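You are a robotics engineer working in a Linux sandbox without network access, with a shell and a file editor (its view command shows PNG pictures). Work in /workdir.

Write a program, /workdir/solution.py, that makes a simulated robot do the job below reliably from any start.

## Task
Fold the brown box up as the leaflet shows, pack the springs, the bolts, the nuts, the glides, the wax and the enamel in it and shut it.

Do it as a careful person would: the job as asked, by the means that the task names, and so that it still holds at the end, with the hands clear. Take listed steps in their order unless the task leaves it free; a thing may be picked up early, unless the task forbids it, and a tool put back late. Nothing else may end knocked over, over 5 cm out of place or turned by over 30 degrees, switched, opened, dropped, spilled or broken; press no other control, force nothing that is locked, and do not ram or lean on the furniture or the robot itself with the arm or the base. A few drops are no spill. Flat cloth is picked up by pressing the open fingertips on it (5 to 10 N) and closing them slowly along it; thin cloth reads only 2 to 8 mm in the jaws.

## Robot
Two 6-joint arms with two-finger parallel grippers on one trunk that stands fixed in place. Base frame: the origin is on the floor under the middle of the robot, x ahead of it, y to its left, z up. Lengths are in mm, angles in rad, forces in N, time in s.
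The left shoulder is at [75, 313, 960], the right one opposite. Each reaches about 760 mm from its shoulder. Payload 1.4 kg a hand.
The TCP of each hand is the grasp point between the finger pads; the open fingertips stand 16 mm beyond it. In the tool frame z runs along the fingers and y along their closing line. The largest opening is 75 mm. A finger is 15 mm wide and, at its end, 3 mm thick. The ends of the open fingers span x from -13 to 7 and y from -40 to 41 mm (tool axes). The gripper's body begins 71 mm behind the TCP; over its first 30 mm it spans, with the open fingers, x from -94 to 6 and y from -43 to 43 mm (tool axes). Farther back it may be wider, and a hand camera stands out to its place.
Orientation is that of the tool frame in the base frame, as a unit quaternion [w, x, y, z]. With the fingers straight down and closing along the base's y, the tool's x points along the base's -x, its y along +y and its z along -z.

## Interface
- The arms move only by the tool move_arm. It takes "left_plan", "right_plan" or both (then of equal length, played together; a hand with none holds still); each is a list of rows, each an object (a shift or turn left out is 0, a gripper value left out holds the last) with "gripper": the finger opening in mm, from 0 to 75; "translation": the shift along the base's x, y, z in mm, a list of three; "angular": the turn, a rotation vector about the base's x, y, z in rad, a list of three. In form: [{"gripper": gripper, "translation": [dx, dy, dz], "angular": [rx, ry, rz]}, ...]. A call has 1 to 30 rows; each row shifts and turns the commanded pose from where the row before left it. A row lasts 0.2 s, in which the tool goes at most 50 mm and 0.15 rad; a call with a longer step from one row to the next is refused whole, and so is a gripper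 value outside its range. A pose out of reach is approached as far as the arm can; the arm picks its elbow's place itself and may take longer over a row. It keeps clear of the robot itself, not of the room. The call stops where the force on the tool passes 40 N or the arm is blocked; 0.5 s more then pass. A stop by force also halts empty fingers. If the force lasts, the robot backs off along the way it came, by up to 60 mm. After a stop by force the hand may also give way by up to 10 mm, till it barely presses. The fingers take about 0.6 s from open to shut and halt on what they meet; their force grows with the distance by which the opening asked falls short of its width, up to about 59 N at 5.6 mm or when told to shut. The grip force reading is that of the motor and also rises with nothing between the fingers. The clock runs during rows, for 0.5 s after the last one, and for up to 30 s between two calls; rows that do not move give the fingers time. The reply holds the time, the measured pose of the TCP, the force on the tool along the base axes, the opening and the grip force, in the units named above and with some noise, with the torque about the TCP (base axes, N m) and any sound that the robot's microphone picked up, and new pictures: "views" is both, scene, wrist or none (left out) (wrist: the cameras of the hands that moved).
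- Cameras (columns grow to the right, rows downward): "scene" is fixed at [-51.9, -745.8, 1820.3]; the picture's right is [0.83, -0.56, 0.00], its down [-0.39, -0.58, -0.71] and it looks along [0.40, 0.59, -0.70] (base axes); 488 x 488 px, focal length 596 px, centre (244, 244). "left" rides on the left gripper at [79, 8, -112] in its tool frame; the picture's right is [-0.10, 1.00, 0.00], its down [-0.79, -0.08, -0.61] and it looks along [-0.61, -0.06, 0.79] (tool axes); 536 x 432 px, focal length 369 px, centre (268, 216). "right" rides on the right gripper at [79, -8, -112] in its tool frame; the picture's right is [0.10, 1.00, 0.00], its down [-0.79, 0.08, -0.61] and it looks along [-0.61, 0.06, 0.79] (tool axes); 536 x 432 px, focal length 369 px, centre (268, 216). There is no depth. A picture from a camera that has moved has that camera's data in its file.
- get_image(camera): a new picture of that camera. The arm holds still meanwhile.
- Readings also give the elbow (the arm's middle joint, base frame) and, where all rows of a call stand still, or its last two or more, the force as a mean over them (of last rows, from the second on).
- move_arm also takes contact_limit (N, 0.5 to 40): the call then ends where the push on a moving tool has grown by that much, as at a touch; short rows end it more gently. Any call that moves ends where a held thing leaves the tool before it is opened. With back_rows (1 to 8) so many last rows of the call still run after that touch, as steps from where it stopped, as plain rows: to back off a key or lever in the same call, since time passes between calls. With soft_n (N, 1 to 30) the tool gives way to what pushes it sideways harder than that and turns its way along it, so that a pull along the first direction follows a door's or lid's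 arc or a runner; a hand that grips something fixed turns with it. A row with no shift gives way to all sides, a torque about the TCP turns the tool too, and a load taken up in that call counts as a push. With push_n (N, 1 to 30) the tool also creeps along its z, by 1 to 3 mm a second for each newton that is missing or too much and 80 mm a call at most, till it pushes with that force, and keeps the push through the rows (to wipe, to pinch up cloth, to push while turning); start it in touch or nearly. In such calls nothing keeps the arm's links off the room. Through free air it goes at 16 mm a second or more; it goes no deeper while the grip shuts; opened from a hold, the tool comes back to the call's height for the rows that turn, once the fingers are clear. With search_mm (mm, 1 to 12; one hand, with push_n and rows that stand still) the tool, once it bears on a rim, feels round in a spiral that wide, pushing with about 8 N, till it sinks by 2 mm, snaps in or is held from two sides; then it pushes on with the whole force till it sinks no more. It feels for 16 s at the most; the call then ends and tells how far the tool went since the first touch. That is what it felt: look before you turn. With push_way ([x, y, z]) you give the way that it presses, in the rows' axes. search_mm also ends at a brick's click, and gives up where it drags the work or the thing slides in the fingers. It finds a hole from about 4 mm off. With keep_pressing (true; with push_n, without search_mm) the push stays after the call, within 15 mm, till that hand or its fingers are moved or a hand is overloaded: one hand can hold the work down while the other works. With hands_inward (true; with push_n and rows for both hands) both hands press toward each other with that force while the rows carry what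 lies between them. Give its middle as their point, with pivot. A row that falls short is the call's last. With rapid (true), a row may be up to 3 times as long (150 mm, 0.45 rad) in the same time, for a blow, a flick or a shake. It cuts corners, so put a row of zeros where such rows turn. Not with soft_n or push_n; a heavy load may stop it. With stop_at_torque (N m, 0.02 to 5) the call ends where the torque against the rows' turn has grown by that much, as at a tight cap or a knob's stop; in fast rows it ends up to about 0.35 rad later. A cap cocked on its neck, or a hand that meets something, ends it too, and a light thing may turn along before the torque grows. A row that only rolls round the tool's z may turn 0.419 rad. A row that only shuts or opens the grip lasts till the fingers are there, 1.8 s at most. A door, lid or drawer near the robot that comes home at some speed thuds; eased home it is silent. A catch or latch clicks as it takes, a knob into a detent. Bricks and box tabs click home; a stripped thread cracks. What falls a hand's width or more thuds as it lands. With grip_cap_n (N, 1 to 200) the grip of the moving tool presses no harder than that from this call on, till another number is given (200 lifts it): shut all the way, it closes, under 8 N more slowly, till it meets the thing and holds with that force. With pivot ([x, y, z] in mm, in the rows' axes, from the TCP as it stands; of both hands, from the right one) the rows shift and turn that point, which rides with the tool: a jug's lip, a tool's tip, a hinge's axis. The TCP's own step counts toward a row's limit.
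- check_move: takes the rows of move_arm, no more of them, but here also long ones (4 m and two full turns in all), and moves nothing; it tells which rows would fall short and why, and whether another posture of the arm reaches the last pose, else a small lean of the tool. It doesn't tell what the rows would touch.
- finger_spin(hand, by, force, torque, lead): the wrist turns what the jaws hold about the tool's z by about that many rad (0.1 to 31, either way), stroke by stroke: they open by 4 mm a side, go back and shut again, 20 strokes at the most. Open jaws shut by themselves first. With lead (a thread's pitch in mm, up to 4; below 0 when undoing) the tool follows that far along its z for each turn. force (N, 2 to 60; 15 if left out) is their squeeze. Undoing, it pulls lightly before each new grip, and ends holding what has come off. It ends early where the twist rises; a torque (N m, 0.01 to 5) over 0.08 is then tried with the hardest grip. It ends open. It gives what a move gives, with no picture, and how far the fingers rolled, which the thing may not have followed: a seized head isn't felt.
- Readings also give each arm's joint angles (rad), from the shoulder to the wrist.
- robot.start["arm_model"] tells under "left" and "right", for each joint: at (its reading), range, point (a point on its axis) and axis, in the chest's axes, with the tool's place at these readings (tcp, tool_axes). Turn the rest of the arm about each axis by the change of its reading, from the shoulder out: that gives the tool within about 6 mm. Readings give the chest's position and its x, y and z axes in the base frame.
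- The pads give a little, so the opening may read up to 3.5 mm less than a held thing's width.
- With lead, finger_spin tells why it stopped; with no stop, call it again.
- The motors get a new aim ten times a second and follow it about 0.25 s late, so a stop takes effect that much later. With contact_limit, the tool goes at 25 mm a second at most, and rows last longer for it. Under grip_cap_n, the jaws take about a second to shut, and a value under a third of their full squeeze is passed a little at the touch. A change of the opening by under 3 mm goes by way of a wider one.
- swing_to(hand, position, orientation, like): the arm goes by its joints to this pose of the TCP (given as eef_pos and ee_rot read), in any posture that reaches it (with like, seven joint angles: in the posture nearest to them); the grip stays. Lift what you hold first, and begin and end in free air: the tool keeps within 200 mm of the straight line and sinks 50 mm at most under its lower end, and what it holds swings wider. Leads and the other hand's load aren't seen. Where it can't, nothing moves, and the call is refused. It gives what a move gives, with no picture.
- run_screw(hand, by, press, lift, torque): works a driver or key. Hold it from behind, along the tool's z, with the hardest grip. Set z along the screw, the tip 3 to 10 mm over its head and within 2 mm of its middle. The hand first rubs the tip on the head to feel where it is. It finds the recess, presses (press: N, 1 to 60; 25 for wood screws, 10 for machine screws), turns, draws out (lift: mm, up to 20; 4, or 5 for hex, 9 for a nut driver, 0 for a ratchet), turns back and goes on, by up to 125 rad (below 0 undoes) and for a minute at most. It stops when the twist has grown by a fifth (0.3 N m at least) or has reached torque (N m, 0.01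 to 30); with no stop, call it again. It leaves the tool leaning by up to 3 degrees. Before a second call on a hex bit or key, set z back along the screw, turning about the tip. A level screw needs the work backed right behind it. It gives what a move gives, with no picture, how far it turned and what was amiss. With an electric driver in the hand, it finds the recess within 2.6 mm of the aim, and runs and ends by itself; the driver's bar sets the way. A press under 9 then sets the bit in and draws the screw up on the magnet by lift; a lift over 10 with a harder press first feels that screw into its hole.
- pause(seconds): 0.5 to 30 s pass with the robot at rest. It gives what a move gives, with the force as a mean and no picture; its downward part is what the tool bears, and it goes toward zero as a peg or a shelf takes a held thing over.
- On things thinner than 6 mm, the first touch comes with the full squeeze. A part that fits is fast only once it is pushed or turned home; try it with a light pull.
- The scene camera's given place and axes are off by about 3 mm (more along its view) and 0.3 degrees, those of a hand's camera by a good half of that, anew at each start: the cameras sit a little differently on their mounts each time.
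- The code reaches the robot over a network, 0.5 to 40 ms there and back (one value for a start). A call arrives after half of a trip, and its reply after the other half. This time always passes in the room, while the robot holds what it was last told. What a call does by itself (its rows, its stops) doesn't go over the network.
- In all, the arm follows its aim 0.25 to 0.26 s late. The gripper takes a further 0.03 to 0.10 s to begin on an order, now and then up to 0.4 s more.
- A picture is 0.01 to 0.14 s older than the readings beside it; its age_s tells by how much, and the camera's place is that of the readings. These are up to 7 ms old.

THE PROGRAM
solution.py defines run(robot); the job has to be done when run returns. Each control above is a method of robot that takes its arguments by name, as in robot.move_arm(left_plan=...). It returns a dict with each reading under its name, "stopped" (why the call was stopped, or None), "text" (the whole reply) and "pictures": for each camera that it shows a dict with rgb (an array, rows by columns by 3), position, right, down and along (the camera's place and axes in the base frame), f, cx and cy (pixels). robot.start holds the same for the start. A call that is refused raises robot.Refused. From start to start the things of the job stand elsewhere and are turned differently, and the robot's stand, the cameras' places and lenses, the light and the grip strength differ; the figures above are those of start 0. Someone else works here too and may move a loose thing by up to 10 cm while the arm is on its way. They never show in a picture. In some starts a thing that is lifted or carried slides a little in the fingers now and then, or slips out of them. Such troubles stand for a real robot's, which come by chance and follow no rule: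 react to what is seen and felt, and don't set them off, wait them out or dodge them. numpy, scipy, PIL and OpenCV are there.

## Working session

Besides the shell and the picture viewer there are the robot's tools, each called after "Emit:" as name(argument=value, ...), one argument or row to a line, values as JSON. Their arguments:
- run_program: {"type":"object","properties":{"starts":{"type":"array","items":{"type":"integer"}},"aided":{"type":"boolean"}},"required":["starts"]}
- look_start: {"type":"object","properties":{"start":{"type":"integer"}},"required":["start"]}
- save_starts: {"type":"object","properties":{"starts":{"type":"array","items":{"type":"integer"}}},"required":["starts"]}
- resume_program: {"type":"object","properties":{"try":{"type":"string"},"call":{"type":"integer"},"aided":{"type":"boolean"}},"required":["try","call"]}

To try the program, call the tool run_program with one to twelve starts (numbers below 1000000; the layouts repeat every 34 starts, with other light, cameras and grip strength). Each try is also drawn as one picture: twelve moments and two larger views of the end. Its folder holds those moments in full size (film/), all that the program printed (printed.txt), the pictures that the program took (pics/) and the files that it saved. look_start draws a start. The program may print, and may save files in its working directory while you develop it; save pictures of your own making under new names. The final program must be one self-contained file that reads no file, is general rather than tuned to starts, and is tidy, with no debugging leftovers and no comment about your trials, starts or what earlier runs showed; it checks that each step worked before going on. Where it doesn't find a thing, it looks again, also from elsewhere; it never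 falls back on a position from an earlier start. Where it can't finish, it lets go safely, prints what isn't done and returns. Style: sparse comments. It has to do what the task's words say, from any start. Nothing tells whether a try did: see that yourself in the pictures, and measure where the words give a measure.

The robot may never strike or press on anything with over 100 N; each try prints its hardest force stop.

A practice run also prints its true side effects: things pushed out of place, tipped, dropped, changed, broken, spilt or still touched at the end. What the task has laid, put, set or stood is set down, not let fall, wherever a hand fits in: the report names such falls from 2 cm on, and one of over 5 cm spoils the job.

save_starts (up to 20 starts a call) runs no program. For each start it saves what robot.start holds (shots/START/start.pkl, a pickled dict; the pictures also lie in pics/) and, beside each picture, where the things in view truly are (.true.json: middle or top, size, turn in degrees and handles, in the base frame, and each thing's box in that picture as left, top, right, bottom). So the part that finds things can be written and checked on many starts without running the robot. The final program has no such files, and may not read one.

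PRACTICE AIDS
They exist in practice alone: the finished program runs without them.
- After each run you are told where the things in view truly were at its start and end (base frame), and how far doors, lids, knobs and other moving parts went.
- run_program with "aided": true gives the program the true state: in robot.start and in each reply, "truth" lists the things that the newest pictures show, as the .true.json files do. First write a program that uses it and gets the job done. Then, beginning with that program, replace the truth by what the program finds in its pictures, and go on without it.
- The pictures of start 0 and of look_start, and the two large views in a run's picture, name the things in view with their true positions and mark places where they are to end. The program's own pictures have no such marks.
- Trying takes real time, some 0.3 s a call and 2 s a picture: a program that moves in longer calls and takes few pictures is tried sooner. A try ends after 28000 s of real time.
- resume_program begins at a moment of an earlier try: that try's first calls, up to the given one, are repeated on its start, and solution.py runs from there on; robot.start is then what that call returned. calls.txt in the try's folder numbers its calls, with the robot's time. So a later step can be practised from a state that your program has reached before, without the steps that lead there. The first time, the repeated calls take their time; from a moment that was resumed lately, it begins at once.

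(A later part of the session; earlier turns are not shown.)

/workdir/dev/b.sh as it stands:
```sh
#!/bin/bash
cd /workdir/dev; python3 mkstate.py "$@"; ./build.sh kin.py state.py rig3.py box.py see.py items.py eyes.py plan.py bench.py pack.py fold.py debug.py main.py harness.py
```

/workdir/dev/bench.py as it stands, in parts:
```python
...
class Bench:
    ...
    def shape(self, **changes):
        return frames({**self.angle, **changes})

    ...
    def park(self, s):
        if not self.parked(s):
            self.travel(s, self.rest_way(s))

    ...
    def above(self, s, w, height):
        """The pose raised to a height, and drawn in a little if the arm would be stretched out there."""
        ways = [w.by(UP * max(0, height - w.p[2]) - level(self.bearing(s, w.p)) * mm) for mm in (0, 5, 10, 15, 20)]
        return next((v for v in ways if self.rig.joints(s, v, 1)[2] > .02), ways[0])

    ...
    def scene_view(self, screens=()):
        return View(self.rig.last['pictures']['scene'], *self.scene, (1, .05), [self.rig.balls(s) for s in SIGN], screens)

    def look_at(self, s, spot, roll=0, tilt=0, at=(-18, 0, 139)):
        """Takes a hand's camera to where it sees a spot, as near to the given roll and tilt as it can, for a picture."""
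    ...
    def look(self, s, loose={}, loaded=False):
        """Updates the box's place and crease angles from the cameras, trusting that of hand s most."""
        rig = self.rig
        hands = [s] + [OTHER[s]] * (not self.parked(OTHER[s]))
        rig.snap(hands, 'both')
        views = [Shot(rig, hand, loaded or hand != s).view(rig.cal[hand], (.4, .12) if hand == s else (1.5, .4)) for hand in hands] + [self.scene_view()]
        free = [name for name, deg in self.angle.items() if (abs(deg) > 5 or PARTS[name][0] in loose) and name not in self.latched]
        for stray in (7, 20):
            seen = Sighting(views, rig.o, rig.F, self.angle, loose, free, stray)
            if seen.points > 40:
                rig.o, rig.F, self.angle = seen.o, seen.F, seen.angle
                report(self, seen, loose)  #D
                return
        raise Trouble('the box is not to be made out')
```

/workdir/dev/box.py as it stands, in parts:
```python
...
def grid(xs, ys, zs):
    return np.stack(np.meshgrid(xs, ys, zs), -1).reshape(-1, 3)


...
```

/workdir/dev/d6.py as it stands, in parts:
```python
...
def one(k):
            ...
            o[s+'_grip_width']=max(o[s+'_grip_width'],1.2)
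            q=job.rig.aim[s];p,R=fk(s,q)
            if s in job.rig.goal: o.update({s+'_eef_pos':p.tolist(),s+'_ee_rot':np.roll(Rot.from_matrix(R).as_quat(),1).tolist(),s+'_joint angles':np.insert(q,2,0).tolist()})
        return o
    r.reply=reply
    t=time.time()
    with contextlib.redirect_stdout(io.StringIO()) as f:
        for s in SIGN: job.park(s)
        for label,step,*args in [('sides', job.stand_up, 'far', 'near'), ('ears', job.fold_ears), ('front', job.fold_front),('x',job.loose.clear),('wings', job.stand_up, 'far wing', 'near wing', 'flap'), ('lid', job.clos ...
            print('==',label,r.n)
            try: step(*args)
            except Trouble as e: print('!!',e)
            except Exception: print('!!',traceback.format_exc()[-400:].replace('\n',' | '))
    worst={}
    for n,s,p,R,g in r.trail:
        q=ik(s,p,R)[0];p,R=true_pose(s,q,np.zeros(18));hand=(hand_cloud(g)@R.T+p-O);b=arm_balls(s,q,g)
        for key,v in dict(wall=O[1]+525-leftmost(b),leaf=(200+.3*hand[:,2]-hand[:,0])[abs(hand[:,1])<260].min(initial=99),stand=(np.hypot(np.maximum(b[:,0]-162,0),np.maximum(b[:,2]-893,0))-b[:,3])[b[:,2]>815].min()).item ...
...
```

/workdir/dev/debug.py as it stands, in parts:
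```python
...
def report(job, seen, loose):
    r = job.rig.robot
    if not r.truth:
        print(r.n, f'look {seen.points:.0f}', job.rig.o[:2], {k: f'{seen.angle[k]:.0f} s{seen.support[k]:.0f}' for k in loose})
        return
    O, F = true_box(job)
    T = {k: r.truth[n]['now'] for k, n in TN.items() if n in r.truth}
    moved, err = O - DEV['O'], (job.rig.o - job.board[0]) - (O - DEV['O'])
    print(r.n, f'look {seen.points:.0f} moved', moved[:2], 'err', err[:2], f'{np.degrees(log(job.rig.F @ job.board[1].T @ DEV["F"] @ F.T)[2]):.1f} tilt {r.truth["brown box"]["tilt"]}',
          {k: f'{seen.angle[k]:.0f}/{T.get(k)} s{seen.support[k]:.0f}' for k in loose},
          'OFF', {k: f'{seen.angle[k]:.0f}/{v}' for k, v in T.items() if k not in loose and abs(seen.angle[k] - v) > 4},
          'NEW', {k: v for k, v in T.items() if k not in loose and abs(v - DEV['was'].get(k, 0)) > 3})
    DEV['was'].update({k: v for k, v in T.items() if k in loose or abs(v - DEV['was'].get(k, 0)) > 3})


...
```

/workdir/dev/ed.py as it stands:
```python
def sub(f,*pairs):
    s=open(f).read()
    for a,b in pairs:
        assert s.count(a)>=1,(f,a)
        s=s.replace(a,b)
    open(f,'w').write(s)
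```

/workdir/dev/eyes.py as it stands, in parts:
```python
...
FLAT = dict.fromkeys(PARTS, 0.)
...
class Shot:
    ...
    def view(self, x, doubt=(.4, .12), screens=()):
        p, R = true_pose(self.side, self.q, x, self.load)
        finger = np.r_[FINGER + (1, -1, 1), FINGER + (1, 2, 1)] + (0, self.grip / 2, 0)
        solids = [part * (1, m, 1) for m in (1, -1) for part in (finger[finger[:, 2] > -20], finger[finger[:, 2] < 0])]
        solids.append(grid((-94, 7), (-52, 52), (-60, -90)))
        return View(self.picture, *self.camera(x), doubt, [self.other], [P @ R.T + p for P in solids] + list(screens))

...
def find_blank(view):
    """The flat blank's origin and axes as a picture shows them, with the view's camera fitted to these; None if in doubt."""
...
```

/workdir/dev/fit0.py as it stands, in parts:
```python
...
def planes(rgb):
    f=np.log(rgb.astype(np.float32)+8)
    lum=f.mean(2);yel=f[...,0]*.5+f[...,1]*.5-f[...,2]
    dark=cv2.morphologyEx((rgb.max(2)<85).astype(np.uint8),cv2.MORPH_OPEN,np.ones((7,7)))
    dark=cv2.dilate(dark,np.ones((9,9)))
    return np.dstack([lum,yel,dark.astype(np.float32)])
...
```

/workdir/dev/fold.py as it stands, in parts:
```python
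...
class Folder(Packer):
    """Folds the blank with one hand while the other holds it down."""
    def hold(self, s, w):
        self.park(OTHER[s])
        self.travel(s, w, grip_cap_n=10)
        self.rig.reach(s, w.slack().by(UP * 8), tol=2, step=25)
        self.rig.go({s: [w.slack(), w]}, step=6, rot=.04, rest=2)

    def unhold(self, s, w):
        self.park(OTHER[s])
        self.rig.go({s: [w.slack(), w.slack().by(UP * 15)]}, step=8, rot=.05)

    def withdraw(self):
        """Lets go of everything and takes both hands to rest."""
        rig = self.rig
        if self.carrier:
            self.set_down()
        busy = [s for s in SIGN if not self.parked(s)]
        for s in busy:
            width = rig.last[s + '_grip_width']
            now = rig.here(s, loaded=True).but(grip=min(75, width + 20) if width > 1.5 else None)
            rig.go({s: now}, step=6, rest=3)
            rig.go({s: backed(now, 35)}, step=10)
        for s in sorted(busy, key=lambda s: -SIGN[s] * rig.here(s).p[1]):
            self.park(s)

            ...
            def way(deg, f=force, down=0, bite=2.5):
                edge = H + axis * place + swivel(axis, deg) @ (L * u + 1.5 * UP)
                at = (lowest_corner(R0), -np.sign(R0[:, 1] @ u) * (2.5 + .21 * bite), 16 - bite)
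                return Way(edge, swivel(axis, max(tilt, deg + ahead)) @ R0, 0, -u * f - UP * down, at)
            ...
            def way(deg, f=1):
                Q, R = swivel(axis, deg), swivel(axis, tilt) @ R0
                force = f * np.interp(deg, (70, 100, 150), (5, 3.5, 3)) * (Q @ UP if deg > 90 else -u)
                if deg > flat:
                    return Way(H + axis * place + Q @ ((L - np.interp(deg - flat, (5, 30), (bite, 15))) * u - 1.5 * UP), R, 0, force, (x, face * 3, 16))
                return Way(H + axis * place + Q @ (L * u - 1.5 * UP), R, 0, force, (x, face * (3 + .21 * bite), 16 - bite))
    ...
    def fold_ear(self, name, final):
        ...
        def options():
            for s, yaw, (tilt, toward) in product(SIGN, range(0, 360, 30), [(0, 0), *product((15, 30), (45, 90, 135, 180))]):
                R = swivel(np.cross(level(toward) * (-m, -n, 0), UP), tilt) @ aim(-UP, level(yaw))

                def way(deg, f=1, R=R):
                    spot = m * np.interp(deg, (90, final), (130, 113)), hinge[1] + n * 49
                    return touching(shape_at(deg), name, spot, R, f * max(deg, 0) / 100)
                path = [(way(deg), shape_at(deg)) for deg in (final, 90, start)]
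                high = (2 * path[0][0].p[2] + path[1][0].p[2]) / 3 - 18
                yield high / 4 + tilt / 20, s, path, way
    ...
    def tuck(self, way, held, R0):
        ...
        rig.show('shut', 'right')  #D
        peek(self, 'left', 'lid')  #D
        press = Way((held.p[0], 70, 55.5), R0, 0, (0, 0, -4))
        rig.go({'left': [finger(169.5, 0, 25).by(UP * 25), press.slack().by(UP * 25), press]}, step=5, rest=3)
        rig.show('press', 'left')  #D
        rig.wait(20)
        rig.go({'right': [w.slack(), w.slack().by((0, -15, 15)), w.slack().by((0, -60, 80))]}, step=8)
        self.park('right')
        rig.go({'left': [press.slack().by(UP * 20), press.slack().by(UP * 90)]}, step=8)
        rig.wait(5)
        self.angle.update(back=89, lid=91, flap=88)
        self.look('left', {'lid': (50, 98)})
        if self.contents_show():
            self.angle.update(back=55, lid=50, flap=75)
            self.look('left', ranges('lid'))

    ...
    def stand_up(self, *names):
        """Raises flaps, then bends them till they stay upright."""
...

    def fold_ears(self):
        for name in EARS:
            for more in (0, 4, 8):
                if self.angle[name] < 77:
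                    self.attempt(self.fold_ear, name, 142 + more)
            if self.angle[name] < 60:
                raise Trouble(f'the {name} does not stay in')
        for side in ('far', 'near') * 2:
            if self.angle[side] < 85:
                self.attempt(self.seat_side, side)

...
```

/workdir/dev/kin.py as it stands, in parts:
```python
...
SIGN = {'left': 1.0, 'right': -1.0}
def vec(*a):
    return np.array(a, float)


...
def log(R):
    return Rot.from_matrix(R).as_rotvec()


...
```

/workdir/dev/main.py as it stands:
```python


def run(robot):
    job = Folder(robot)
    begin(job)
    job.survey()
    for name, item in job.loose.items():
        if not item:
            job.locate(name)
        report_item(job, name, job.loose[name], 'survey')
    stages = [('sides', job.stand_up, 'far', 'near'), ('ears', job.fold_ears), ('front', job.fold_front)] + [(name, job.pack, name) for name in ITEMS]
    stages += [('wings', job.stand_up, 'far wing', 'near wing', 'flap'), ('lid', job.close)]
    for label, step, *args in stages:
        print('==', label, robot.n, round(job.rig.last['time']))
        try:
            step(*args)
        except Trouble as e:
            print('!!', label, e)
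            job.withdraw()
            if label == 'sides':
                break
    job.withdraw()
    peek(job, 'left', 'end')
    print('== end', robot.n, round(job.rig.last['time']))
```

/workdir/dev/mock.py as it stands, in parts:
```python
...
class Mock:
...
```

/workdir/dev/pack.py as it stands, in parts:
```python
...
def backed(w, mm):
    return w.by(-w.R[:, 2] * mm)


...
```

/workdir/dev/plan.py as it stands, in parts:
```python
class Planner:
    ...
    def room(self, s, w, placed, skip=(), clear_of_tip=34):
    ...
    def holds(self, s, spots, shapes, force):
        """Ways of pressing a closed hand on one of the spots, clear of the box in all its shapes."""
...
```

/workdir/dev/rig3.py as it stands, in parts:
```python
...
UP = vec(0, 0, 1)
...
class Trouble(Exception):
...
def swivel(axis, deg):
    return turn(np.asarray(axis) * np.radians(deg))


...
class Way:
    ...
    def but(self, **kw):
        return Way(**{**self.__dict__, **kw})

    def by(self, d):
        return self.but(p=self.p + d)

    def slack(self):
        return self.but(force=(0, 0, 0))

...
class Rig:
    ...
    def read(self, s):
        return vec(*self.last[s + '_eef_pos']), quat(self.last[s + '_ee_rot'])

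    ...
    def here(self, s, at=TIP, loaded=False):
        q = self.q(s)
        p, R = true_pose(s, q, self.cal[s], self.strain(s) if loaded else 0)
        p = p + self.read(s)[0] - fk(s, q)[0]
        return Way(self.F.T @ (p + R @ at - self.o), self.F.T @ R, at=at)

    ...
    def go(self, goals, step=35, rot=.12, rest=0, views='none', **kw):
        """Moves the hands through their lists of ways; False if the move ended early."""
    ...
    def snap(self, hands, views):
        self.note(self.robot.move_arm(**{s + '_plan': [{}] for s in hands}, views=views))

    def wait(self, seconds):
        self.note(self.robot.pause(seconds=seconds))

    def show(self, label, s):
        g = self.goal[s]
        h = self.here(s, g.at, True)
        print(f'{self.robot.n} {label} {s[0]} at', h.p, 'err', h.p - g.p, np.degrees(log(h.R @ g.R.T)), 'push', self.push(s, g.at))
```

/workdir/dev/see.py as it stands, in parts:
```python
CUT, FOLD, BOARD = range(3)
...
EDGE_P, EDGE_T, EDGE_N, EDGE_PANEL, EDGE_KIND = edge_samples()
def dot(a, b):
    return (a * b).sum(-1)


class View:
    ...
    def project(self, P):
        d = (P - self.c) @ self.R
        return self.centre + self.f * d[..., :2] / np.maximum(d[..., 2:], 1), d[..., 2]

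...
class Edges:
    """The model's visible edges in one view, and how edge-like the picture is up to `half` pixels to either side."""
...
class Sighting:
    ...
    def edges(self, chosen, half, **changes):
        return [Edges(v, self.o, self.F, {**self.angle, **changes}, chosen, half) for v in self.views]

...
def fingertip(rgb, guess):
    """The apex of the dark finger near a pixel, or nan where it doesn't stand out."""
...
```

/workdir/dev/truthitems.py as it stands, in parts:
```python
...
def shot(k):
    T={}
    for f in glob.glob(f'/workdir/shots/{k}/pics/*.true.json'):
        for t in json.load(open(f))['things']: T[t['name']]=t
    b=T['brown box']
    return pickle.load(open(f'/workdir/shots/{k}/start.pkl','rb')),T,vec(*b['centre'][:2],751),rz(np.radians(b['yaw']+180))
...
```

```bash
cd /workdir/dev; export OMP_NUM_THREADS=1 OPENBLAS_NUM_THREADS=1
python3 - <<'E'
from ed import sub
sub('fold.py',("""        rig.go({'left': [press.slack().by(UP * 20), press.slack().by(UP * 90)]}, step=8)
        rig.wait(5)
        self.angle.update(back=89, lid=91, flap=88)
""","""        rig.go({'left': press.slack().by(UP * 20)}, step=8)
        self.angle.update(back=89, lid=91, flap=88)
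        self.look_at('left', vec(0, 60, 55), 0, 15, (-35, 0, 150))
        rig.wait(5)
"""),
("""            rig.go({s: backed(now, 35)}, step=10)
""","""            if now.p[2] < 90:
                rig.go({s: self.above(s, backed(now, 35), 0)}, step=10)
"""),
("for deg in (final, 90, start)]","for deg in (final, 90, start - 15)]"),
("""    def fold_ears(self):
""","""    def fold_sides(self):
        \"\"\"The side with the least room for the hands goes first.\"\"\"
        self.stand_up(*(('near', 'far') if self.rig.o[0] < 430 else ('far', 'near')))

    def fold_ears(self):
"""))
sub('main.py',("('sides', job.stand_up, 'far', 'near')","('sides', job.fold_sides)"))
sub('d6.py',("('sides', job.stand_up, 'far', 'near')","('sides', job.fold_sides)"))
E
./b.sh; timeout 570 python3 d6.py 7 17 18 8 11 9
```

```text
7 calls 351 t 1013 cpu 103 {'wall': (39, 0), 'leaf': (8, 60), 'stand': (2, 34)} []
!! Traceback (most recent call last): |   File "/workdir/dev/d6.py", line 28, in one |     try: step(*args) |          ~~~~^^^^^^^ |   File "<string>", line 2101, in close |   File "<string>", line 1628, in attempt |   File "<string>", line 2000, in shut_lid |   File "<string>", line 2042, in tuck |
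17 calls 350 t 1011 cpu 101 {'wall': (90, 0), 'leaf': (13, 60), 'stand': (4, 13)} []
!! Traceback (most recent call last): |   File "/workdir/dev/d6.py", line 28, in one |     try: step(*args) |          ~~~~^^^^^^^ |   File "<string>", line 2101, in close |   File "<string>", line 1628, in attempt |   File "<string>", line 2000, in shut_lid |   File "<string>", line 2042, in tuck |
18 calls 327 t 976 cpu 57 {'wall': (88, 0), 'leaf': (28, 34), 'stand': (53, 18)} []
far back ear: no room for the hands
!! inspect far back ear
far back ear: no room for the hands
!! inspect far back ear
far back ear: no room for the hands
!! inspect far back ear
!! the far back ear does not stay in
!! Traceback (most recent call last): |   File "/workdir/dev/d6.py", line 28, in one |     try: step(*args) |          ~~~~^^^^^^^ |   File "<string>", line 2101, in close |   File "<string>", line 1628, in attempt |   File "<string>", line 2000, in shut_lid |   File "<string>", line 2042, in tuck |
8 calls 352 t 1020 cpu 102 {'wall': (30, 0), 'leaf': (18, 61), 'stand': (28, 34)} []
!! Traceback (most recent call last): |   File "/workdir/dev/d6.py", line 28, in one |     try: step(*args) |          ~~~~^^^^^^^ |   File "<string>", line 2101, in close |   File "<string>", line 1628, in attempt |   File "<string>", line 2000, in shut_lid |   File "<string>", line 2042, in tuck |
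11 calls 353 t 1016 cpu 97 {'wall': (47, 0), 'leaf': (13, 60), 'stand': (3, 34)} []
!! Traceback (most recent call last): |   File "/workdir/dev/d6.py", line 28, in one |     try: step(*args) |          ~~~~^^^^^^^ |   File "<string>", line 2101, in close |   File "<string>", line 1628, in attempt |   File "<string>", line 2000, in shut_lid |   File "<string>", line 2042, in tuck |
9 calls 277 t 782 cpu 50 {'wall': (38, 0), 'leaf': (30, 6), 'stand': (52, 144)} ['far L 0.4', 'near wing R 5.5', 'near wing R 5.6']
  REACH left [166.7  60.   41.2] [ 8.7 78.9 26.5 45.7 69.5 98.4] -0.02
   MOCK row out of reach left [675.3 106.9 791.1] -0.0
   MOCK row out of reach left [675.6 106.8 795.5] -0.0
   MOCK row out of reach left [676.  106.8 799.9] -0.0
   MOCK row out of reach left [676.4 106.8 804.2] -0.01
   MOCK row out of reach left [676.7 106.8 808.6] -0.01
   MOCK row out of reach left [677.1 106.7 812.9] -0.01
   MOCK row out of reach left [677.5 106.7 817.3] -0.02
   MOCK row out of reach left [677.8 106.7 821.7] -0.02
   MOCK out of reach left [677.8 106.7 821.7] -0.02
far: no room for the hands
!! inspect far
far: no room for the hands
!! inspect far
far: no room for the hands
!! inspect far
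far: n
```

```bash
cd /workdir/dev; cat see.py eyes.py
```

```text
CUT, FOLD, BOARD = range(3)
BOARD_TOP = 751.
BOARD_OUTLINE = np.array(both_halves([(170, -511.6), (170, 347.3)]))
NAMES = list(PARTS)
PARENT = np.array([NAMES.index(PARTS[n][0] or n) for n in NAMES])
MOVES = np.linalg.matrix_power(np.eye(len(NAMES)) + np.eye(len(NAMES))[PARENT], 4) > 0


def edge_samples(step=8):
    """Points along the blank's cut edges and creases and the board's rim: place, tangent, outward normal, panel, kind."""
    rows = []

    def on_crease(a, b, name):
        _, hinge, u, _ = PARTS[name]
        return name != 'base' and abs((np.array([a, b]) - hinge[:2]) @ u[:2]).max() < .1

    for k, (name, outline) in enumerate([(n, PARTS[n][3]) for n in NAMES] + [(None, BOARD_OUTLINE)]):
        for a, b in zip(outline, np.roll(outline, -1, 0)):
            if name and any(on_crease(a, b, n) for n in NAMES if PARTS[n][0] == name):
                continue
            kind = BOARD if not name else FOLD if on_crease(a, b, name) else CUT
            t, n = unit(b - a), int(np.linalg.norm(b - a) / step)
            rows += [(*a + (b - a) * (j + .5) / n, 1.5 * bool(name), *t, 0, t[1], -t[0], 0, k * bool(name), kind) for j in range(n)]
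    rows = np.array(rows)
    return rows[:, :3], rows[:, 3:6], rows[:, 6:9], rows[:, 9].astype(int), rows[:, 10].astype(int)


EDGE_P, EDGE_T, EDGE_N, EDGE_PANEL, EDGE_KIND = edge_samples()


def dot(a, b):
    return (a * b).sum(-1)


class View:
    """A picture with its camera's place c and axes R in the base frame, known to within `doubt` (mm, degrees)."""

    def __init__(self, picture, c, R, doubt, arms=(), solids=()):
        self.rgb, self.c, self.R, self.doubt = picture['rgb'], c, R, doubt
        self.f, self.centre = picture['f'], vec(picture['cx'], picture['cy']) - .5
        light = np.log(self.rgb.astype(np.float32) + 8)
        red, yellow = [c - np.percentile(c[::4, ::4], 15) for c in (light[..., 0] - light[..., 1], light[..., 1] - light[..., 2])]
        self.tint = cv2.blur(np.dstack([red, yellow]), (3, 3))
        self.arms = np.zeros(red.shape, np.uint8)
        for balls in arms:
            uv, depth = self.project(balls[:, :3])
            for (u, v), z, r in zip(uv, depth, balls[:, 3]):
                if z > 2 * r:
                    cv2.circle(self.arms, (int(u), int(v)), int(self.f * r / z * .9), 1, -1)
        for points in solids:
            uv, depth = self.project(points)
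            if depth.min() > 20:
                cv2.fillConvexPoly(self.arms, cv2.convexHull(uv.astype(np.int32)), 1)
        dark = (self.rgb.max(2) < 105) & (np.linalg.norm(self.tint, axis=2) < .3)
        hidden = cv2.dilate(cv2.morphologyEx(dark.astype(np.uint8), cv2.MORPH_OPEN, np.ones((5, 5))), np.ones((7, 7))) | self.arms
        self.planes = np.dstack([light.mean(2), red, yellow + red / 2, hidden]).astype(np.float32)

    def project(self, P):
        d = (P - self.c) @ self.R
        return self.centre + self.f * d[..., :2] / np.maximum(d[..., 2:], 1), d[..., 2]

    def slope(self, P):
        """Pixels per mm: how the pictures of points follow them."""
        d = (P - self.c) @ self.R
        z = np.maximum(d[:, 2], 1)[:, None, None]
        return self.f / z * (self.R.T[:2] - d[:, :2, None] * self.R[:, 2] / z)

    def on_level(self, uv, z):
        rays = np.c_[(uv - self.centre) / self.f, np.ones(len(uv))] @ self.R.T
        return self.c + rays * (z - self.c[2]) / np.minimum(rays[:, 2:], -.05)

    def inside(self, uv, margin=3):
        return ((uv > margin) & (uv < vec(*self.rgb.shape[1::-1]) - 1 - margin)).all(-1)

    def sample(self, uv):
        uv = uv.astype(np.float32)
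        return cv2.remap(self.planes, uv[..., 0], uv[..., 1], cv2.INTER_LINEAR, borderMode=cv2.BORDER_CONSTANT, borderValue=(4, 0, 0, 1))


def covered(placed, P, eye):
    """Whether a panel stands between each point and the eye."""
    hit = np.zeros(len(P), bool)
    length = np.linalg.norm(eye - P, axis=1)
    for name, (Q, t) in placed.items():
        a, b = (P - t) @ Q, (eye - t) @ Q
        k = (1.5 - a[:, 2]) / (b[2] - a[:, 2] + 1e-9)
        m = np.flatnonzero((k * length > 4) & (k < 1))
        hit[m] |= within(PARTS[name][3], a[m] + k[m, None] * (b - a[m]))
    return hit


class Edges:
    """The model's visible edges in one view, and how edge-like the picture is up to `half` pixels to either side."""

    def __init__(self, view, o, F, angles, chosen, half):
        placed = frames(angles)
        Qs, ts = [np.array([placed[n][i] for n in NAMES]) for i in (0, 1)]
        k = np.flatnonzero(chosen)
        panel, kind = EDGE_PANEL[k], EDGE_KIND[k]
        P, T, N = [np.einsum('nij,nj->ni', Qs[panel], a[k]) for a in (EDGE_P, EDGE_T, EDGE_N)]
        P += ts[panel]
        eye = F.T @ (view.c - o)
        up, under = Qs[panel, :, 2], Qs[PARENT[panel], :, 2]
        face = np.sign(dot(eye - P, up))
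        cut_face = (kind == CUT) & (dot(eye - P, N) > 0)
        bend = dot(up, under)
        inner = (face > 0) & (dot(eye - P, under) > 0)
        corner = (up + under) * np.where(inner, 1.5 / (1.001 + bend), -1.5 / np.sqrt(2.001 + 2 * bend))[:, None]
        P += corner * (kind == FOLD)[:, None] + up * (1.5 * face * ((kind == CUT) & ~cut_face))[:, None]
        uv, depth = view.project(P @ F.T + o)
        m = np.flatnonzero(view.inside(uv) & (depth > 60))
        m = m[~covered(placed, P[m], eye)]
        slope = view.slope(P[m] @ F.T + o) @ F
        along = np.einsum('nij,nj->ni', slope, T[m])
        stride = np.linalg.norm(along, axis=1)
        along /= stride[:, None]
        across = along[:, ::-1] * (1, -1)
        across *= np.sign(np.einsum('ni,nij,nj->n', across, slope, N[m]) + 1e-9)[:, None]
        self.view, self.index, self.P, self.uv, self.across, self.half = view, k[m], P[m], uv[m], across, half
        self.pull = np.einsum('ni,nij->nj', across, slope)
        self.weight = np.minimum(stride * .8, 1)
        self.joints = [(Qs[j] @ PARTS[n][1] + ts[j], Qs[j] @ np.cross(PARTS[n][2], UP)) for j, n in enumerate(NAMES)]
        self.eye = eye
        self.score = np.zeros((len(m), 2 * half + 1))
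        self.clear = np.zeros(len(m), bool)
        if len(m):
            width = abs(dot(self.pull, up[m])) * 3 * cut_face[m]
            self.measure(along, kind[m], width, (kind[m] == FOLD) & (bend[m] > .93), abs(dot(self.pull, N[m])))

    def measure(self, along, kind, width, flat, scale):
        pad = 10
        offsets = np.arange(-self.half - pad, self.half + pad + 1)
        line = self.uv[:, None] + offsets[:, None] * self.across[:, None]
        light, red, yellow, hidden = np.mean([self.view.sample(line + a * along[:, None]) for a in (-4, -2, 0, 2, 4)], 0).transpose(2, 0, 1)
        step = np.hypot(smooth(light, 1.1, 1, order=1) / .025, np.minimum(smooth(red, 1.3, 1, order=1), 0) / .012)
        step[kind == BOARD] = -smooth(yellow[kind == BOARD], 1.2, 1, order=1) / .04
        sizes = vec(1.2, 1.8, 2.7, 4)
        size = sizes[abs(np.log((scale[:, None] + .01) * 1.8 / sizes)).argmin(1)]
        for s in set(size[flat]):
            m = flat & (size == s)
            step[m] = smooth(light[m] - light[m].mean(1, keepdims=True), s, 1, order=2) * s * s / .015
        step = np.maximum(step, 0)
        hidden = smooth(hidden, 1.5, 1) > .02
        step = (step / (1 + step) * ~hidden).astype(np.float32)
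        rows, cols = np.mgrid[:len(step), pad:len(offsets) - pad].astype(np.float32)
        apart = np.where(width > .7, np.clip(width, 2.2, 14), 0)[:, None].astype(np.float32) / 2
        self.score = (cv2.remap(step, cols - apart, rows, cv2.INTER_LINEAR) + cv2.remap(step, cols + apart, rows, cv2.INTER_LINEAR)) / 2
        self.clear = ~hidden[:, pad + self.half]

    def box_rates(self):
        """Pixels by which each edge moves per mm or degree: the box's shift and turn, then each crease."""
        rates = np.array([dot(self.pull, np.cross(axis, self.P - hinge)) for hinge, axis in self.joints]).T * MOVES[EDGE_PANEL[self.index]]
        rates[:, 0] = np.cross(self.P, self.pull)[:, 2]
        return np.c_[self.pull[:, :2], np.radians(rates)]

    def camera_rates(self):
        return -np.c_[self.pull, np.radians(np.cross(self.P - self.eye, self.pull))]

    def peaks(self, window):
        """For each point the offset of the best edge within its window, and its weight."""
        offsets = np.arange(-self.half, self.half + 1)
        k = (self.score * np.exp(-.5 * (offsets / np.reshape(window, (-1, 1))) ** 2))[:, 1:-1].argmax(1) + 1
        for _ in range(2):
            a, b, c = [self.score[np.arange(len(k)), k + j] for j in (-1, 0, 1)]
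            k = np.clip(k + (c > b) - (a > b) * 1, 1, 2 * self.half - 1)
        a, b, c = [self.score[np.arange(len(k)), k + j] for j in (-1, 0, 1)]
        return offsets[k] + np.clip(.5 * (a - c) / np.minimum(a - 2 * b + c, -1e-6), -1, 1), self.weight * self.clear * np.clip(3 * b - .75, 0, 1)

    def support(self, shifts=None):
        """How well the picture bears the edges out, also for several sets of pixel shifts."""
        if shifts is None:
            return (self.weight * self.clear) @ (self.score.max(1) - .45)
        k = np.clip(np.rint(shifts).astype(int) + self.half, 0, 2 * self.half)
        return self.score[np.arange(len(self.score)), k] @ self.weight


def robust_step(rates, misses, weights, noise, prior, home):
    """A Gauss-Newton step that discounts outliers and is drawn toward `home`; also the covariance."""
    x = np.zeros(len(prior))
    for _ in range(5):
        w = weights / (noise ** 2 + (misses - rates @ x) ** 2)
        cover = np.linalg.inv(rates.T @ (rates * w[:, None]) + np.diag(prior ** -2.))
        x = cover @ (rates.T @ (w * misses) + home / prior ** 2)
    return x, cover


def fit_camera(view, o, F, angles, sweep=0):
    """Moves a view's camera till the box and the board fit its picture. Gives the covariance and the number of edge points."""
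    everything = EDGE_KIND >= 0
    if sweep:
        best, upright = (-1e9,), view.R
        for roll in np.arange(-sweep, sweep + .1, 1.5):
            view.R = upright @ rz(np.radians(roll))
            e = Edges(view, o, F, angles, everything, int(view.f * np.radians(sweep) * 2))
            e.score = smooth(e.score, 1.5, 1)
            e.score -= e.score.mean(1, keepdims=True)
            pans = grid(*[np.arange(-sweep, sweep + .1, .3)] * 2, (0,)) @ view.R.T
            support = e.support(pans @ F @ e.camera_rates()[:, 3:].T)
            best = max(best, (support.max(), turn(np.radians(pans[support.argmax()])) @ view.R), key=lambda b: b[0])
        view.R = best[1]
    moved = np.zeros(6)
    for half in (12, 9, 6, 4, 3, 3):
        e = Edges(view, o, F, angles, everything, half)
        misses, weights = e.peaks(half * .7)
        x, cover = robust_step(e.camera_rates(), misses, weights, half / 4 + .3, np.repeat((15, 5), 3), -moved)
        moved += x
        view.c, view.R = view.c + F @ x[:3], turn(F @ np.radians(x[3:])) @ view.R
    return cover, weights[abs(misses) < 1.5].sum()


class Sighting:
    """The box's place and crease angles, fitted to some views from what they last were.

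    loose names the creases that may have turned far, each with its range; the free ones may have turned a little."""

    def __init__(self, views, o, F, angles, loose, free, stray):
        self.views, self.o, self.F, self.angle = views, o, F, dict(angles)
        self.support = {}
        card = EDGE_KIND != BOARD
        waiting = [NAMES.index(name) for name in loose]
        self.slide(card & ~MOVES[EDGE_PANEL][:, waiting].any(1), stray)
        for name, (low, high) in loose.items():
            k = waiting.pop(0)
            own = card & MOVES[EDGE_PANEL, k] & ~MOVES[EDGE_PANEL][:, waiting].any(1) & ((EDGE_PANEL != k) | (EDGE_KIND == CUT))
            trials = np.arange(low, high + 1, 2.)
            support = vec(*[sum(e.support() for e in self.edges(own, 1, **{name: deg})) for deg in trials])
            k = (support - (abs(trials - angles[name]) / 40)).argmax()
            self.angle[name], self.support[name] = trials[k], support[k]
        self.refine(card, vec(3, 3, .7, *[4 if name in loose else 3 if name in free else .7 for name in NAMES[1:]]))

    def edges(self, chosen, half, **changes):
        return [Edges(v, self.o, self.F, {**self.angle, **changes}, chosen, half) for v in self.views]

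    def move(self, x):
        self.o, self.F = self.o + self.F @ (*x[:2], 0), self.F @ rz(np.radians(x[2]))

    def slide(self, chosen, stray):
        steps = np.linspace(-stray, stray, 21)
        trials = grid(steps, steps, steps[::4] / 8)
        support = -((trials / (stray, stray, stray / 8)) ** 2).sum(1) * 4
        for e in self.edges(chosen, int(3.5 * stray)):
            e.score = smooth(e.score, stray / 8, 1)
            support += e.support(trials @ e.box_rates()[:, :3].T)
        self.move(trials[support.argmax()])

    def refine(self, chosen, doubt):
        prior = np.concatenate([doubt] + [np.repeat(v.doubt, 3) for v in self.views])
        moved, cover = np.zeros(len(prior)), np.diag((prior / 2.5) ** 2)
        for _ in range(4):
            rates, misses, weights, noise = [], [], [], []
            for i, e in enumerate(self.edges(chosen, 12)):
                J = np.zeros((len(e.P), len(prior)))
                J[:, :len(doubt)] = e.box_rates()
                J[:, len(doubt) + 6 * i:][:, :6] = e.camera_rates()
                miss, weight = e.peaks(np.sqrt(6 + 3 * dot(J @ cover, J)))
                rates, misses, weights, noise = rates + [J], misses + [miss], weights + [weight], noise + [np.sqrt(.6 + dot(e.pull, e.pull))]
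            rates, misses, weights, noise = [np.concatenate(a) for a in (rates, misses, weights, noise)]
            x, cover = robust_step(rates, misses, weights, noise, prior, -moved)
            moved[:len(doubt)] += x[:len(doubt)] * np.r_[1, 1, 1, doubt[3:] > 1]
            self.move(x)
            for name, deg, room in zip(NAMES[1:], x[3:], doubt[3:]):
                self.angle[name] += deg * (room > 1)
        self.doubt = dict(zip(['x', 'y'] + NAMES, np.sqrt(np.diag(cover))))
        self.points = weights[abs(misses - rates @ x) < noise].sum()


def find_board(view):
    """The blank's origin and axes, from where a picture shows the packing board."""
    best = (-1,)
    low, high = BOARD_OUTLINE.min(0), BOARD_OUTLINE.max(0)
    size = np.rint((high - low) / 5).astype(int)[::-1]
    for yaw in np.arange(-12, 12.1, 1.5):
        F = rz(np.radians(yaw))
        P = grid(np.arange(-900, 900, 5.), np.arange(0, 1000, 5.), (BOARD_TOP,))[:, [1, 0, 2]].reshape(200, 360, 3) @ F.T
        _, _, yellow, hidden = view.sample(view.project(P)[0]).transpose(2, 0, 1)
        seen = 1 - hidden
        inner, outer, wide = [[cv2.boxFilter(a, -1, tuple(size + k), normalize=False, borderType=cv2.BORDER_CONSTANT) for a in (yellow.clip(-.1, .6) * seen, seen)] for k in (-12, 0, 12)]
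        score = (outer[0] - inner[0]) / (outer[1] - inner[1] + 300) - (wide[0] - outer[0] + 60) / (wide[1] - outer[1] + 300)
        best = max(best, (score.max(), P.reshape(-1, 3)[score.argmax()] - F @ (*(low + high) / 2, 0), F), key=lambda b: b[0])
    return best


def fingertip(rgb, guess):
    """The apex of the dark finger near a pixel, or nan where it doesn't stand out."""
    u, v = np.rint(guess).astype(int) - 22
    grey = cv2.resize(rgb[v:v + 45, u:u + 45].mean(2).astype(np.float32), None, fx=4, fy=4)
    dark, light = np.percentile(grey, 4), np.percentile(grey[:24], 10)
    labels = cv2.connectedComponents((grey < (dark + light) / 2).astype(np.uint8))[1]
    rows, cols = np.nonzero(labels == np.bincount(labels[-1], labels[-1] > 0).argmax())
    cap = cols[rows < rows.min() + 10]
    if light < dark + 50 or np.ptp(cap) > 48:
        return np.full(2, np.nan)
    return (vec(cap.mean(), rows.min() - .5) + .5) / 4 - .5 + (u, v)


# joint offsets, shift and turn of the arm's foot, shift and turn of the camera's mount (mm, degrees)
ARM_DOUBT = vec(.5, .7, .7, 3, 3, 3, 10, 10, 10, .2, 1, .8, 1.8, 1.8, 1.8, .2, .2, .2)
FLAT = dict.fromkeys(PARTS, 0.)


def camera_pose(picture):
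    return vec(*picture['position']), np.array([picture[k] for k in ('right', 'down', 'along')]).T


class Shot:
    """A hand camera's newest picture, with the readings beside it."""

    def __init__(self, rig, s, loaded=False):
        self.side, self.picture, self.q, self.grip = s, rig.last['pictures'][s], rig.q(s), rig.last[s + '_grip_width']
        self.load, self.other = rig.strain(s) if loaded else 0, rig.balls(OTHER[s])
        (p, R), (c, C) = fk(s, self.q), camera_pose(self.picture)
        self.mount = R.T @ (c - p), R.T @ C

    def mounted(self, x):
        return self.mount[0] + x[12:15], turn(np.radians(x[15:])) @ self.mount[1]

    def camera(self, x):
        (p, R), (c, C) = true_pose(self.side, self.q, x, self.load), self.mounted(x)
        return p + R @ c, R @ C

    def view(self, x, doubt=(.4, .12), screens=()):
        p, R = true_pose(self.side, self.q, x, self.load)
        finger = np.r_[FINGER + (1, -1, 1), FINGER + (1, 2, 1)] + (0, self.grip / 2, 0)
        solids = [part * (1, m, 1) for m in (1, -1) for part in (finger[finger[:, 2] > -20], finger[finger[:, 2] < 0])]
        solids.append(grid((-94, 7), (-52, 52), (-60, -90)))
        return View(self.picture, *self.camera(x), doubt, [self.other], [P @ R.T + p for P in solids] + list(screens))

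    def tips(self, x):
        c, C = self.mounted(x)
        d = (grid((6,), (-1, 1), (16,)) * (1, self.grip / 2 + 1.9, 1) - c) @ C
        return vec(self.picture['cx'], self.picture['cy']) - .5 + self.picture['f'] * d[:, :2] / d[:, 2:]

    def match(self, x, o, F, sweep):
        """Finds from the flat blank where the camera truly was."""
        view = self.view(x)
        cover, self.points = fit_camera(view, o, F, FLAT, sweep)
        axes = np.kron(np.eye(2), F.T)
        self.found, self.scale = (view.c, view.R), np.linalg.solve(np.linalg.cholesky(2 * cover + np.diag(np.repeat((.3, .004), 3))), axes)

    def miss(self, x):
        c, R = self.camera(x)
        return self.scale @ np.r_[c - self.found[0], np.degrees(log(R @ self.found[1].T))]


def calibrate(shots, o, F):
    """An arm's calibration from its pictures of the flat blank and of its own fingertips, and how many of them agree."""
    x = np.zeros(18)
    tips = np.array([[fingertip(shot.picture['rgb'], uv) - uv for uv in shot.tips(x)] for shot in shots])
    tips = np.ma.median(np.ma.masked_invalid(tips), 0).filled(np.nan) + shots[0].tips(x)

    def misses(x, used):
        return np.concatenate([shot.miss(x) for shot in used] + [x / ARM_DOUBT, np.nan_to_num(shots[0].tips(x) - tips).ravel() / .7])
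    for sweep, loss, used in ((9, 'soft_l1', shots[:6]), (1.5, 'soft_l1', shots), (0, 'cauchy', shots)):
        for shot in used:
            shot.match(x, o, F, sweep)
        used = [shot for shot in used if shot.points > 25]
        x = least_squares(misses, x, args=(used,), loss=loss, f_scale=1.5, x_scale=ARM_DOUBT, max_nfev=20, ftol=1e-3).x
        print('  cal', sweep, [f'{shot.points:.0f}/{np.linalg.norm(shot.miss(x)):.1f}' for shot in used], x, (shots[0].tips(x) - tips).ravel())  #D
    return x, sum(np.linalg.norm(shot.miss(x)) < 6 for shot in used)


def find_blank(view):
    """The flat blank's origin and axes as a picture shows them, with the view's camera fitted to these; None if in doubt."""
    given = copy(view)
    _, o, F = find_board(view)
    fit_camera(view, o, F, FLAT, 1.5)
    back, middle, front = given.on_level(view.project(grid((0,), (-300, 0, 200), (0,)) @ F.T + o)[0], BOARD_TOP)
    o, F = middle, rz(np.arctan2(*(front - back)[:2] * (-1, 1)))
    view.c, view.R = given.c, given.R
    points = fit_camera(view, o, F, FLAT, 1)[1]
    print('  blank', o, np.degrees(log(F)[2]), points, view.c - given.c)  #D
    return (o, F) if points > 60 else None
```

```bash
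cd /workdir/dev; export OMP_NUM_THREADS=1 OPENBLAS_NUM_THREADS=1
python3 - <<'E'
from ed import sub
sub('see.py',("""        self.points = weights[abs(misses - rates @ x) < noise].sum()
""","""        self.points = weights[abs(misses - rates @ x) < noise].sum()
        self.share = self.points / max(1, sum(e.weight @ e.clear for e in self.edges(chosen, 1)))


def find_box(view, o, F, angles):
    \"\"\"The place and axes at which the box's cut edges best fit a picture, up to a hand's width from the given ones.\"\"\"
    light, red = [cv2.GaussianBlur(view.planes[..., k], (0, 0), 1.3) / unit_step for k, unit_step in ((0, .025), (1, .012))]
    slopes = np.dstack([np.gradient(plane, axis=axis) for plane in (light, red) for axis in (1, 0)])
    shifts, best = grid(*[np.arange(-120, 121, 4.)] * 2, (0,)), (-1,)
    for yaw in np.arange(-30, 31, 1.5):
        G = F @ swivel(UP, yaw)
        e = Edges(view, o, G, angles, EDGE_KIND == CUT, 1)
        uv = view.project((e.P @ G.T + o)[:, None] + shifts)[0].astype(np.float32)
        g = cv2.remap(slopes, uv[..., 0], uv[..., 1], cv2.INTER_LINEAR)
        step = np.hypot(*[dot(g[..., k:k + 2], e.across[:, None]) for k in (0, 2)])
        score = e.weight @ (step / (1 + step)) / e.weight.sum()
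        best = max(best, (score.max(), o + shifts[score.argmax()], G), key=lambda b: b[0])
    return best[1:]
"""))
sub('bench.py',("""        raise Trouble('the box is not to be made out')
""","""        raise Trouble('the box is not to be made out')

    def seek_box(self):
        \"\"\"Finds the box afresh, with both hands out of the way.\"\"\"
        rig = self.rig
        for s in SIGN:
            self.park(s)
        rig.snap(SIGN, 'scene')
        rig.o, rig.F = find_box(self.scene_view(), rig.o, rig.F, self.angle)
        print('  seek', rig.o - self.board[0], np.degrees(log(rig.F)[2]))  #D
        self.look_at('left', vec(-40, 60, 0), 0, 15, (-35, 0, 150))
        self.look('left')
"""))
sub('fold.py',("""    def fold_sides(self):
        \"\"\"The side with the least room for the hands goes first.\"\"\"
""","""    def draw_near(self, mm):
        \"\"\"Slides the flat blank toward the robot under a fingertip.\"\"\"
        rig, planner, shift = self.rig, self.planner(), vec(-mm, 0, 0)
        offers = [(min(room, planner.room(s, w.by(shift), {})[0]) - lean, s, w) for s in SIGN for room, lean, w, _ in planner.holds(s, [vec(-60, -85, 3)], [self.shape()], 8)]
        _, s, w = max(offers, key=lambda offer: offer[0])
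        self.hold(s, w)
        start, pull = rig.here(s, w.at, True).p, 0
        for k in np.linspace(0, 1, 7)[1:]:
            rig.go({s: w.by(shift * k).but(force=(-pull, 0, -8))}, step=3, rest=2)
            pull = np.clip(pull + .2 * (rig.here(s, w.at, True).p - start - shift * k)[0], 0, 8)
            rig.show(f'drag {pull:.1f}', s)  #D
        self.unhold(s, w.but(p=(*rig.here(s, w.at, True).p[:2], 3)))
        self.seek_box()

    def fold_sides(self):
        \"\"\"Brings the blank within easy reach; the side with the least room for the hands goes first.\"\"\"
        for _ in range(2):
            spare = self.rig.o[0] - max(self.board[0][0] - 55, 445)
            if spare > 22:
                self.draw_near(spare)
        if STOP: return  #D
"""))
sub('debug.py',("print(r.n, f'look {seen.points:.0f}', job","print(r.n, f'look {seen.points:.0f} {seen.share:.2f}', job"),("f'look {seen.points:.0f} moved'","f'look {seen.points:.0f} {seen.share:.2f} moved'"))
sub('main.py',("""            if label == 'sides':
                break
""","""            if label == 'sides':
                break
        if STOP:
            break
"""))
E
cat state.py; echo "STOP = True" >> state.py; ./b.sh; cat > t34.py <<'E'
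exec(open('mock.py').read());exec(open('truthitems.py').read())
for k in (0,3,7,9,14,17):
    S,T,O,F=shot(k);r=Mock(S);job=Folder(r)
    v=job.scene_view();o,G=find_blank(v);job.scene=v.c,v.R
    for d,a in (((0,0,0),0),((70,-40,0),10),((-30,90,0),-20)):
        t=time.time();o2,G2=find_box(job.scene_view(),o+d,G@swivel(UP,a),FLAT)
        print(k,o2-o,round(np.degrees(log(G2@G.T)[2]),1),round(time.time()-t,1))
E
python3 t34.py | grep -v blank
```

```text
STATE = None
0 [0. 0. 0.] 0.0 12.8
0 [2. 0. 0.] -0.5 17.6
0 [2. 2. 0.] -0.5 17.5
3 [0. 0. 0.] 0.0 17.1
3 [2. 0. 0.] -0.5 13.1
3 [2. 2. 0.] -0.5 15.0
7 [0. 0. 0.] 0.0 14.8
7 [2. 0. 0.] -0.5 14.6
7 [2. 2. 0.] -0.5 13.9
9 [0. 0. 0.] 0.0 13.5
9 [2. 0. 0.] -0.5 15.2
9 [2. 2. 0.] -0.5 14.4
14 [0. 0. 0.] 0.0 16.7
14 [2. 0. 0.] -0.5 24.5
14 [ 2. -2.  0.] -0.5 16.3
17 [0. 0. 0.] 0.0 14.4
17 [2. 0. 0.] -0.5 13.7
17 [2. 2. 0.] -0.5 15.5
```

Emit:
run_program(
  starts=[9,18],
  aided=true,
)

```text
start 9: the program ran to its end; ended at 161 s after 37 calls; force stops 0; side effects: none; picture: runs/054_start9/film.png
truly, at the start (base frame, mm): brown box middle [510.0, 47.0, 752.0], turned -180.0 degrees; springs middle [648.0, 335.0, 759.0], turned -41.0 degrees; brown box inside top [510.0, 46.0, 754.0], turned -180.0 degrees; bolts middle [365.0, 267.0, 761.0], turned -21.0 degrees; nuts middle [492.0, 395.0, 760.0], turned 104.0 degrees; glides middle [619.0, -457.0, 761.0], turned -139.0 degrees; wax middle [475.0, -371.0, 760.0], turned -54.0 degrees; enamel middle [329.0, -279.0, 755.0], turned 14.0 degrees; brown box right lid wing middle [394.0, -198.0, 752.0], turned to 0.0 degrees (shut 90.0, open 0.0); brown box right back ear middle [383.0, -76.0, 752.0], turned to 0.0 degrees (shut 90.0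, open 0.0); brown box lid middle [512.0, -194.0, 752.0], turned to 0.0 degrees (shut 90.0, open 0.0); brown box back wall middle [511.0, -76.0, 752.0], turned to -0.0 degrees (shut 90.0, open 0.0); brown box lid flap middle [513.0, -307.0, 752.0], turned to 0.0 degrees (shut 90.0, open 0.0); packing board middle [511.0, -34.0, 745.0], turned -90.0 degrees; brown box right side middle [382.0, 46.0, 752.0], turned to 0.0 degrees (shut 90.0, open 0.0); brown box left lid wing middle [630.0, -196.0, 752.0], turned to 0.0 degrees (shut 90.0, open 0.0)
truly, at the end (base frame, mm): brown box middle [468.0, 47.0, 752.0], turned 177.0 degrees; springs middle [648.0, 335.0, 759.0], turned -41.0 degrees; brown box inside top [468.0, 46.0, 754.0], turned 177.0 degrees; bolts middle [355.0, 270.0, 761.0], turned -21.0 degrees; nuts middle [492.0, 395.0, 760.0], turned 104.0 degrees; glides middle [619.0, -457.0, 761.0], turned -139.0 degrees; wax middle [475.0, -371.0, 760.0], turned -54.0 degrees; enamel middle [328.0, -280.0, 755.0], turned 16.0 degrees; brown box right front ear middle [346.0, 176.0, 753.0], turned to -0.0 degrees (shut 90.0, open 0.0); brown box right side middle [340.0, 54.0, 753.0], turned to 0.2 degrees (shut 90.0, open 0.0); brown box front wall middle [474.0, 170.0, 753.0], turned to 0.2 degrees (shut 90.0, open 0.0); brown box wall top middle [476.0, 200.0, 753.0], turned to 0.0 degrees (shut 90.0, open 0.0); brown box inner wall middle [477.0, 230.0, 753.0], turned to 0.0 degrees (shut 90.0, open 0.0); brown box right back ear middle [335.0, -69.0, 753.0], turned to 0.1 degrees (shut 90.0, open 0.0); packing board middle [511.0, -34.0, 745.0], turned -90.0 degrees; brown box left front ear middle [602.0, 164.0, 753.0], turned to -0.0 degrees (shut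 90.0, open 0.0)
truly, parts that move: brown box right lid wing turns from 90 (shut) to 0 (open) degrees: 0 at the start, 0 to 0 on the way, 0 at the end; brown box right back ear turns from 90 (shut) to 0 (open) degrees: 0 at the start, 0 to 0.1 on the way, 0.1 at the end; brown box lid turns from 90 (shut) to 0 (open) degrees: 0 at the start, -0.1 to 0 on the way, -0 at the end; brown box back wall turns from 90 (shut) to 0 (open) degrees: -0 at the start, -0 to 0.1 on the way, 0 at the end; brown box lid flap turns from 90 (shut) to 0 (open) degrees: 0 at the start, 0 to 0 on the way, 0 at the end; brown box right side turns from 90 (shut) to 0 (open) degrees: 0 at the start, 0 to 0.2 on the way, 0.2 at the end; brown box left lid wing turns from 90 (shut) to 0 (open) degrees: 0 at the start, 0 to 0 on the way, 0 at the end; brown box right front ear turns from 90 (shut) to 0 (open) degrees: -0 at the start, -0 to -0 on the way, -0 at the end
cent call last):
  File "solution.py", line 2279, in run
    _run(_Logged(robot))
    ~~~~^^^^^^^^^^^^^^^^
  File "solution.py", line 2217, in run
    step(*args)
    ~~~~^^^^^^^
  File "solution.py", line 2117, in fold_sides
    if STOP: return  #D
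       ^^^^
NameError: name 'STOP' is not defined

start 18: the program ran to its end; ended at 173 s after 42 calls; force stops 0; side effects: none; picture: runs/054_start18/film.png
truly, at the start (base frame, mm): brown box middle [497.0, 150.0, 752.0], turned -178.0 degrees; springs middle [640.0, 472.0, 759.0], turned -81.0 degrees; brown box inside top [497.0, 148.0, 754.0], turned -178.0 degrees; bolts middle [437.0, 532.0, 750.0], turned -51.0 degrees; nuts middle [337.0, 477.0, 760.0], turned 125.0 degrees; glides middle [669.0, -364.0, 759.0], turned -178.0 degrees; wax middle [421.0, -295.0, 760.0], turned -10.0 degrees; enamel middle [416.0, -388.0, 749.0], turned -147.0 degrees; brown box right front ear middle [366.0, 269.0, 752.0], turned to -0.0 degrees (shut 90.0, open 0.0); brown box right side middle [369.0, 146.0, 752.0], turned to 0.0 degrees (shut 90.0, open 0.0); brown box front wall middle [494.0, 273.0, 752.0], turned to -0.0 degrees (shut 90.0, open 0.0); brown box wall top middle [493.0, 303.0, 752.0], turned to 0.0 degrees (shut 90.0, open 0.0); brown box inner wall middle [492.0, 332.0, 752.0], turned to 0.0 degrees (shut 90.0, open 0.0); brown box right back ear middle [373.0, 24.0, 752.0], turned to 0.0 degrees (shut 90.0, open 0.0); packing board middle [499.0, 68.0, 745.0], turned -88.0 degrees; brown box back wall middle [501.0, 27.0, 752.0], turned to -0.0 degrees (shut 90.0, open 0.0)
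truly, at the end (base frame, mm): brown box middle [448.0, 149.0, 752.0], turned -179.0 degrees; springs middle [640.0, 472.0, 759.0], turned -81.0 degrees; brown box inside top [448.0, 147.0, 754.0], turned -179.0 degrees; bolts middle [437.0, 532.0, 750.0], turned -51.0 degrees; nuts middle [337.0, 477.0, 760.0], turned 125.0 degrees; glides middle [669.0, -364.0, 759.0], turned -178.0 degrees; wax middle [421.0, -295.0, 760.0], turned -10.0 degrees; enamel middle [416.0, -388.0, 749.0], turned -147.0 degrees; brown box right front ear middle [318.0, 269.0, 753.0], turned to -0.0 degrees (shut 90.0, open 0.0); brown box right side middle [320.0, 146.0, 753.0], turned to 0.2 degrees (shut 90.0, open 0.0); brown box front wall middle [446.0, 272.0, 752.0], turned to -0.0 degrees (shut 90.0, open 0.0); brown box wall top middle [445.0, 302.0, 752.0], turned to 0.0 degrees (shut 90.0, open 0.0); brown box inner wall middle [445.0, 331.0, 753.0], turned to 0.0 degrees (shut 90.0, open 0.0); brown box right back ear middle [322.0, 24.0, 753.0], turned to 0.1 degrees (shut 90.0, open 0.0); packing board middle [499.0, 68.0, 745.0], turned -88.0 degrees; brown box back wall middle [450.0, 25.0, 753.0], turned to 0.0 degrees (shut 90.0, open 0.0)
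truly, parts that move: brown box right front ear turns from 90 (shut) to 0 (open) degrees: -0 at the start, -0 to -0 on the way, -0 at the end; brown box right side turns from 90 (shut) to 0 (open) degrees: 0 at the start, 0 to 0.2 on the way, 0.2 at the end; brown box front wall turns from 90 (shut) to 0 (open) degrees: -0 at the start, -0 to -0 on the way, -0 at the end; brown box wall top turns from 90 (shut) to 0 (open) degrees: 0 at the start, 0 to 0 on the way, 0 at the end; brown box inner wall turns from 90 (shut) to 0 (open) degrees: 0 at the start, 0 to 0 on the way, 0 at the end; brown box right back ear turns from 90 (shut) to 0 (open) degrees: 0 at the start, 0 to 0.1 on the way, 0.1 at the end; brown box back wall turns from 90 (shut) to 0 (open) degrees: -0 at the start, -0 to 0.1 on the way, 0 at the end; brown box lid flap turns from 90 (shut) to 0 (open) degrees: 0 at the start, 0 to 0 on the way, 0 at the end
cent call last):
  File "solution.py", line 2279, in run
    _run(_Logged(robot))
    ~~~~^^^^^^^^^^^^^^^^
  File "solution.py", line 2217, in run
    step(*args)
    ~~~~^^^^^^^
  File "solution.py", line 2117, in fold_sides
    if STOP: return  #D
       ^^^^
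NameError: name 'STOP' is not defined
```

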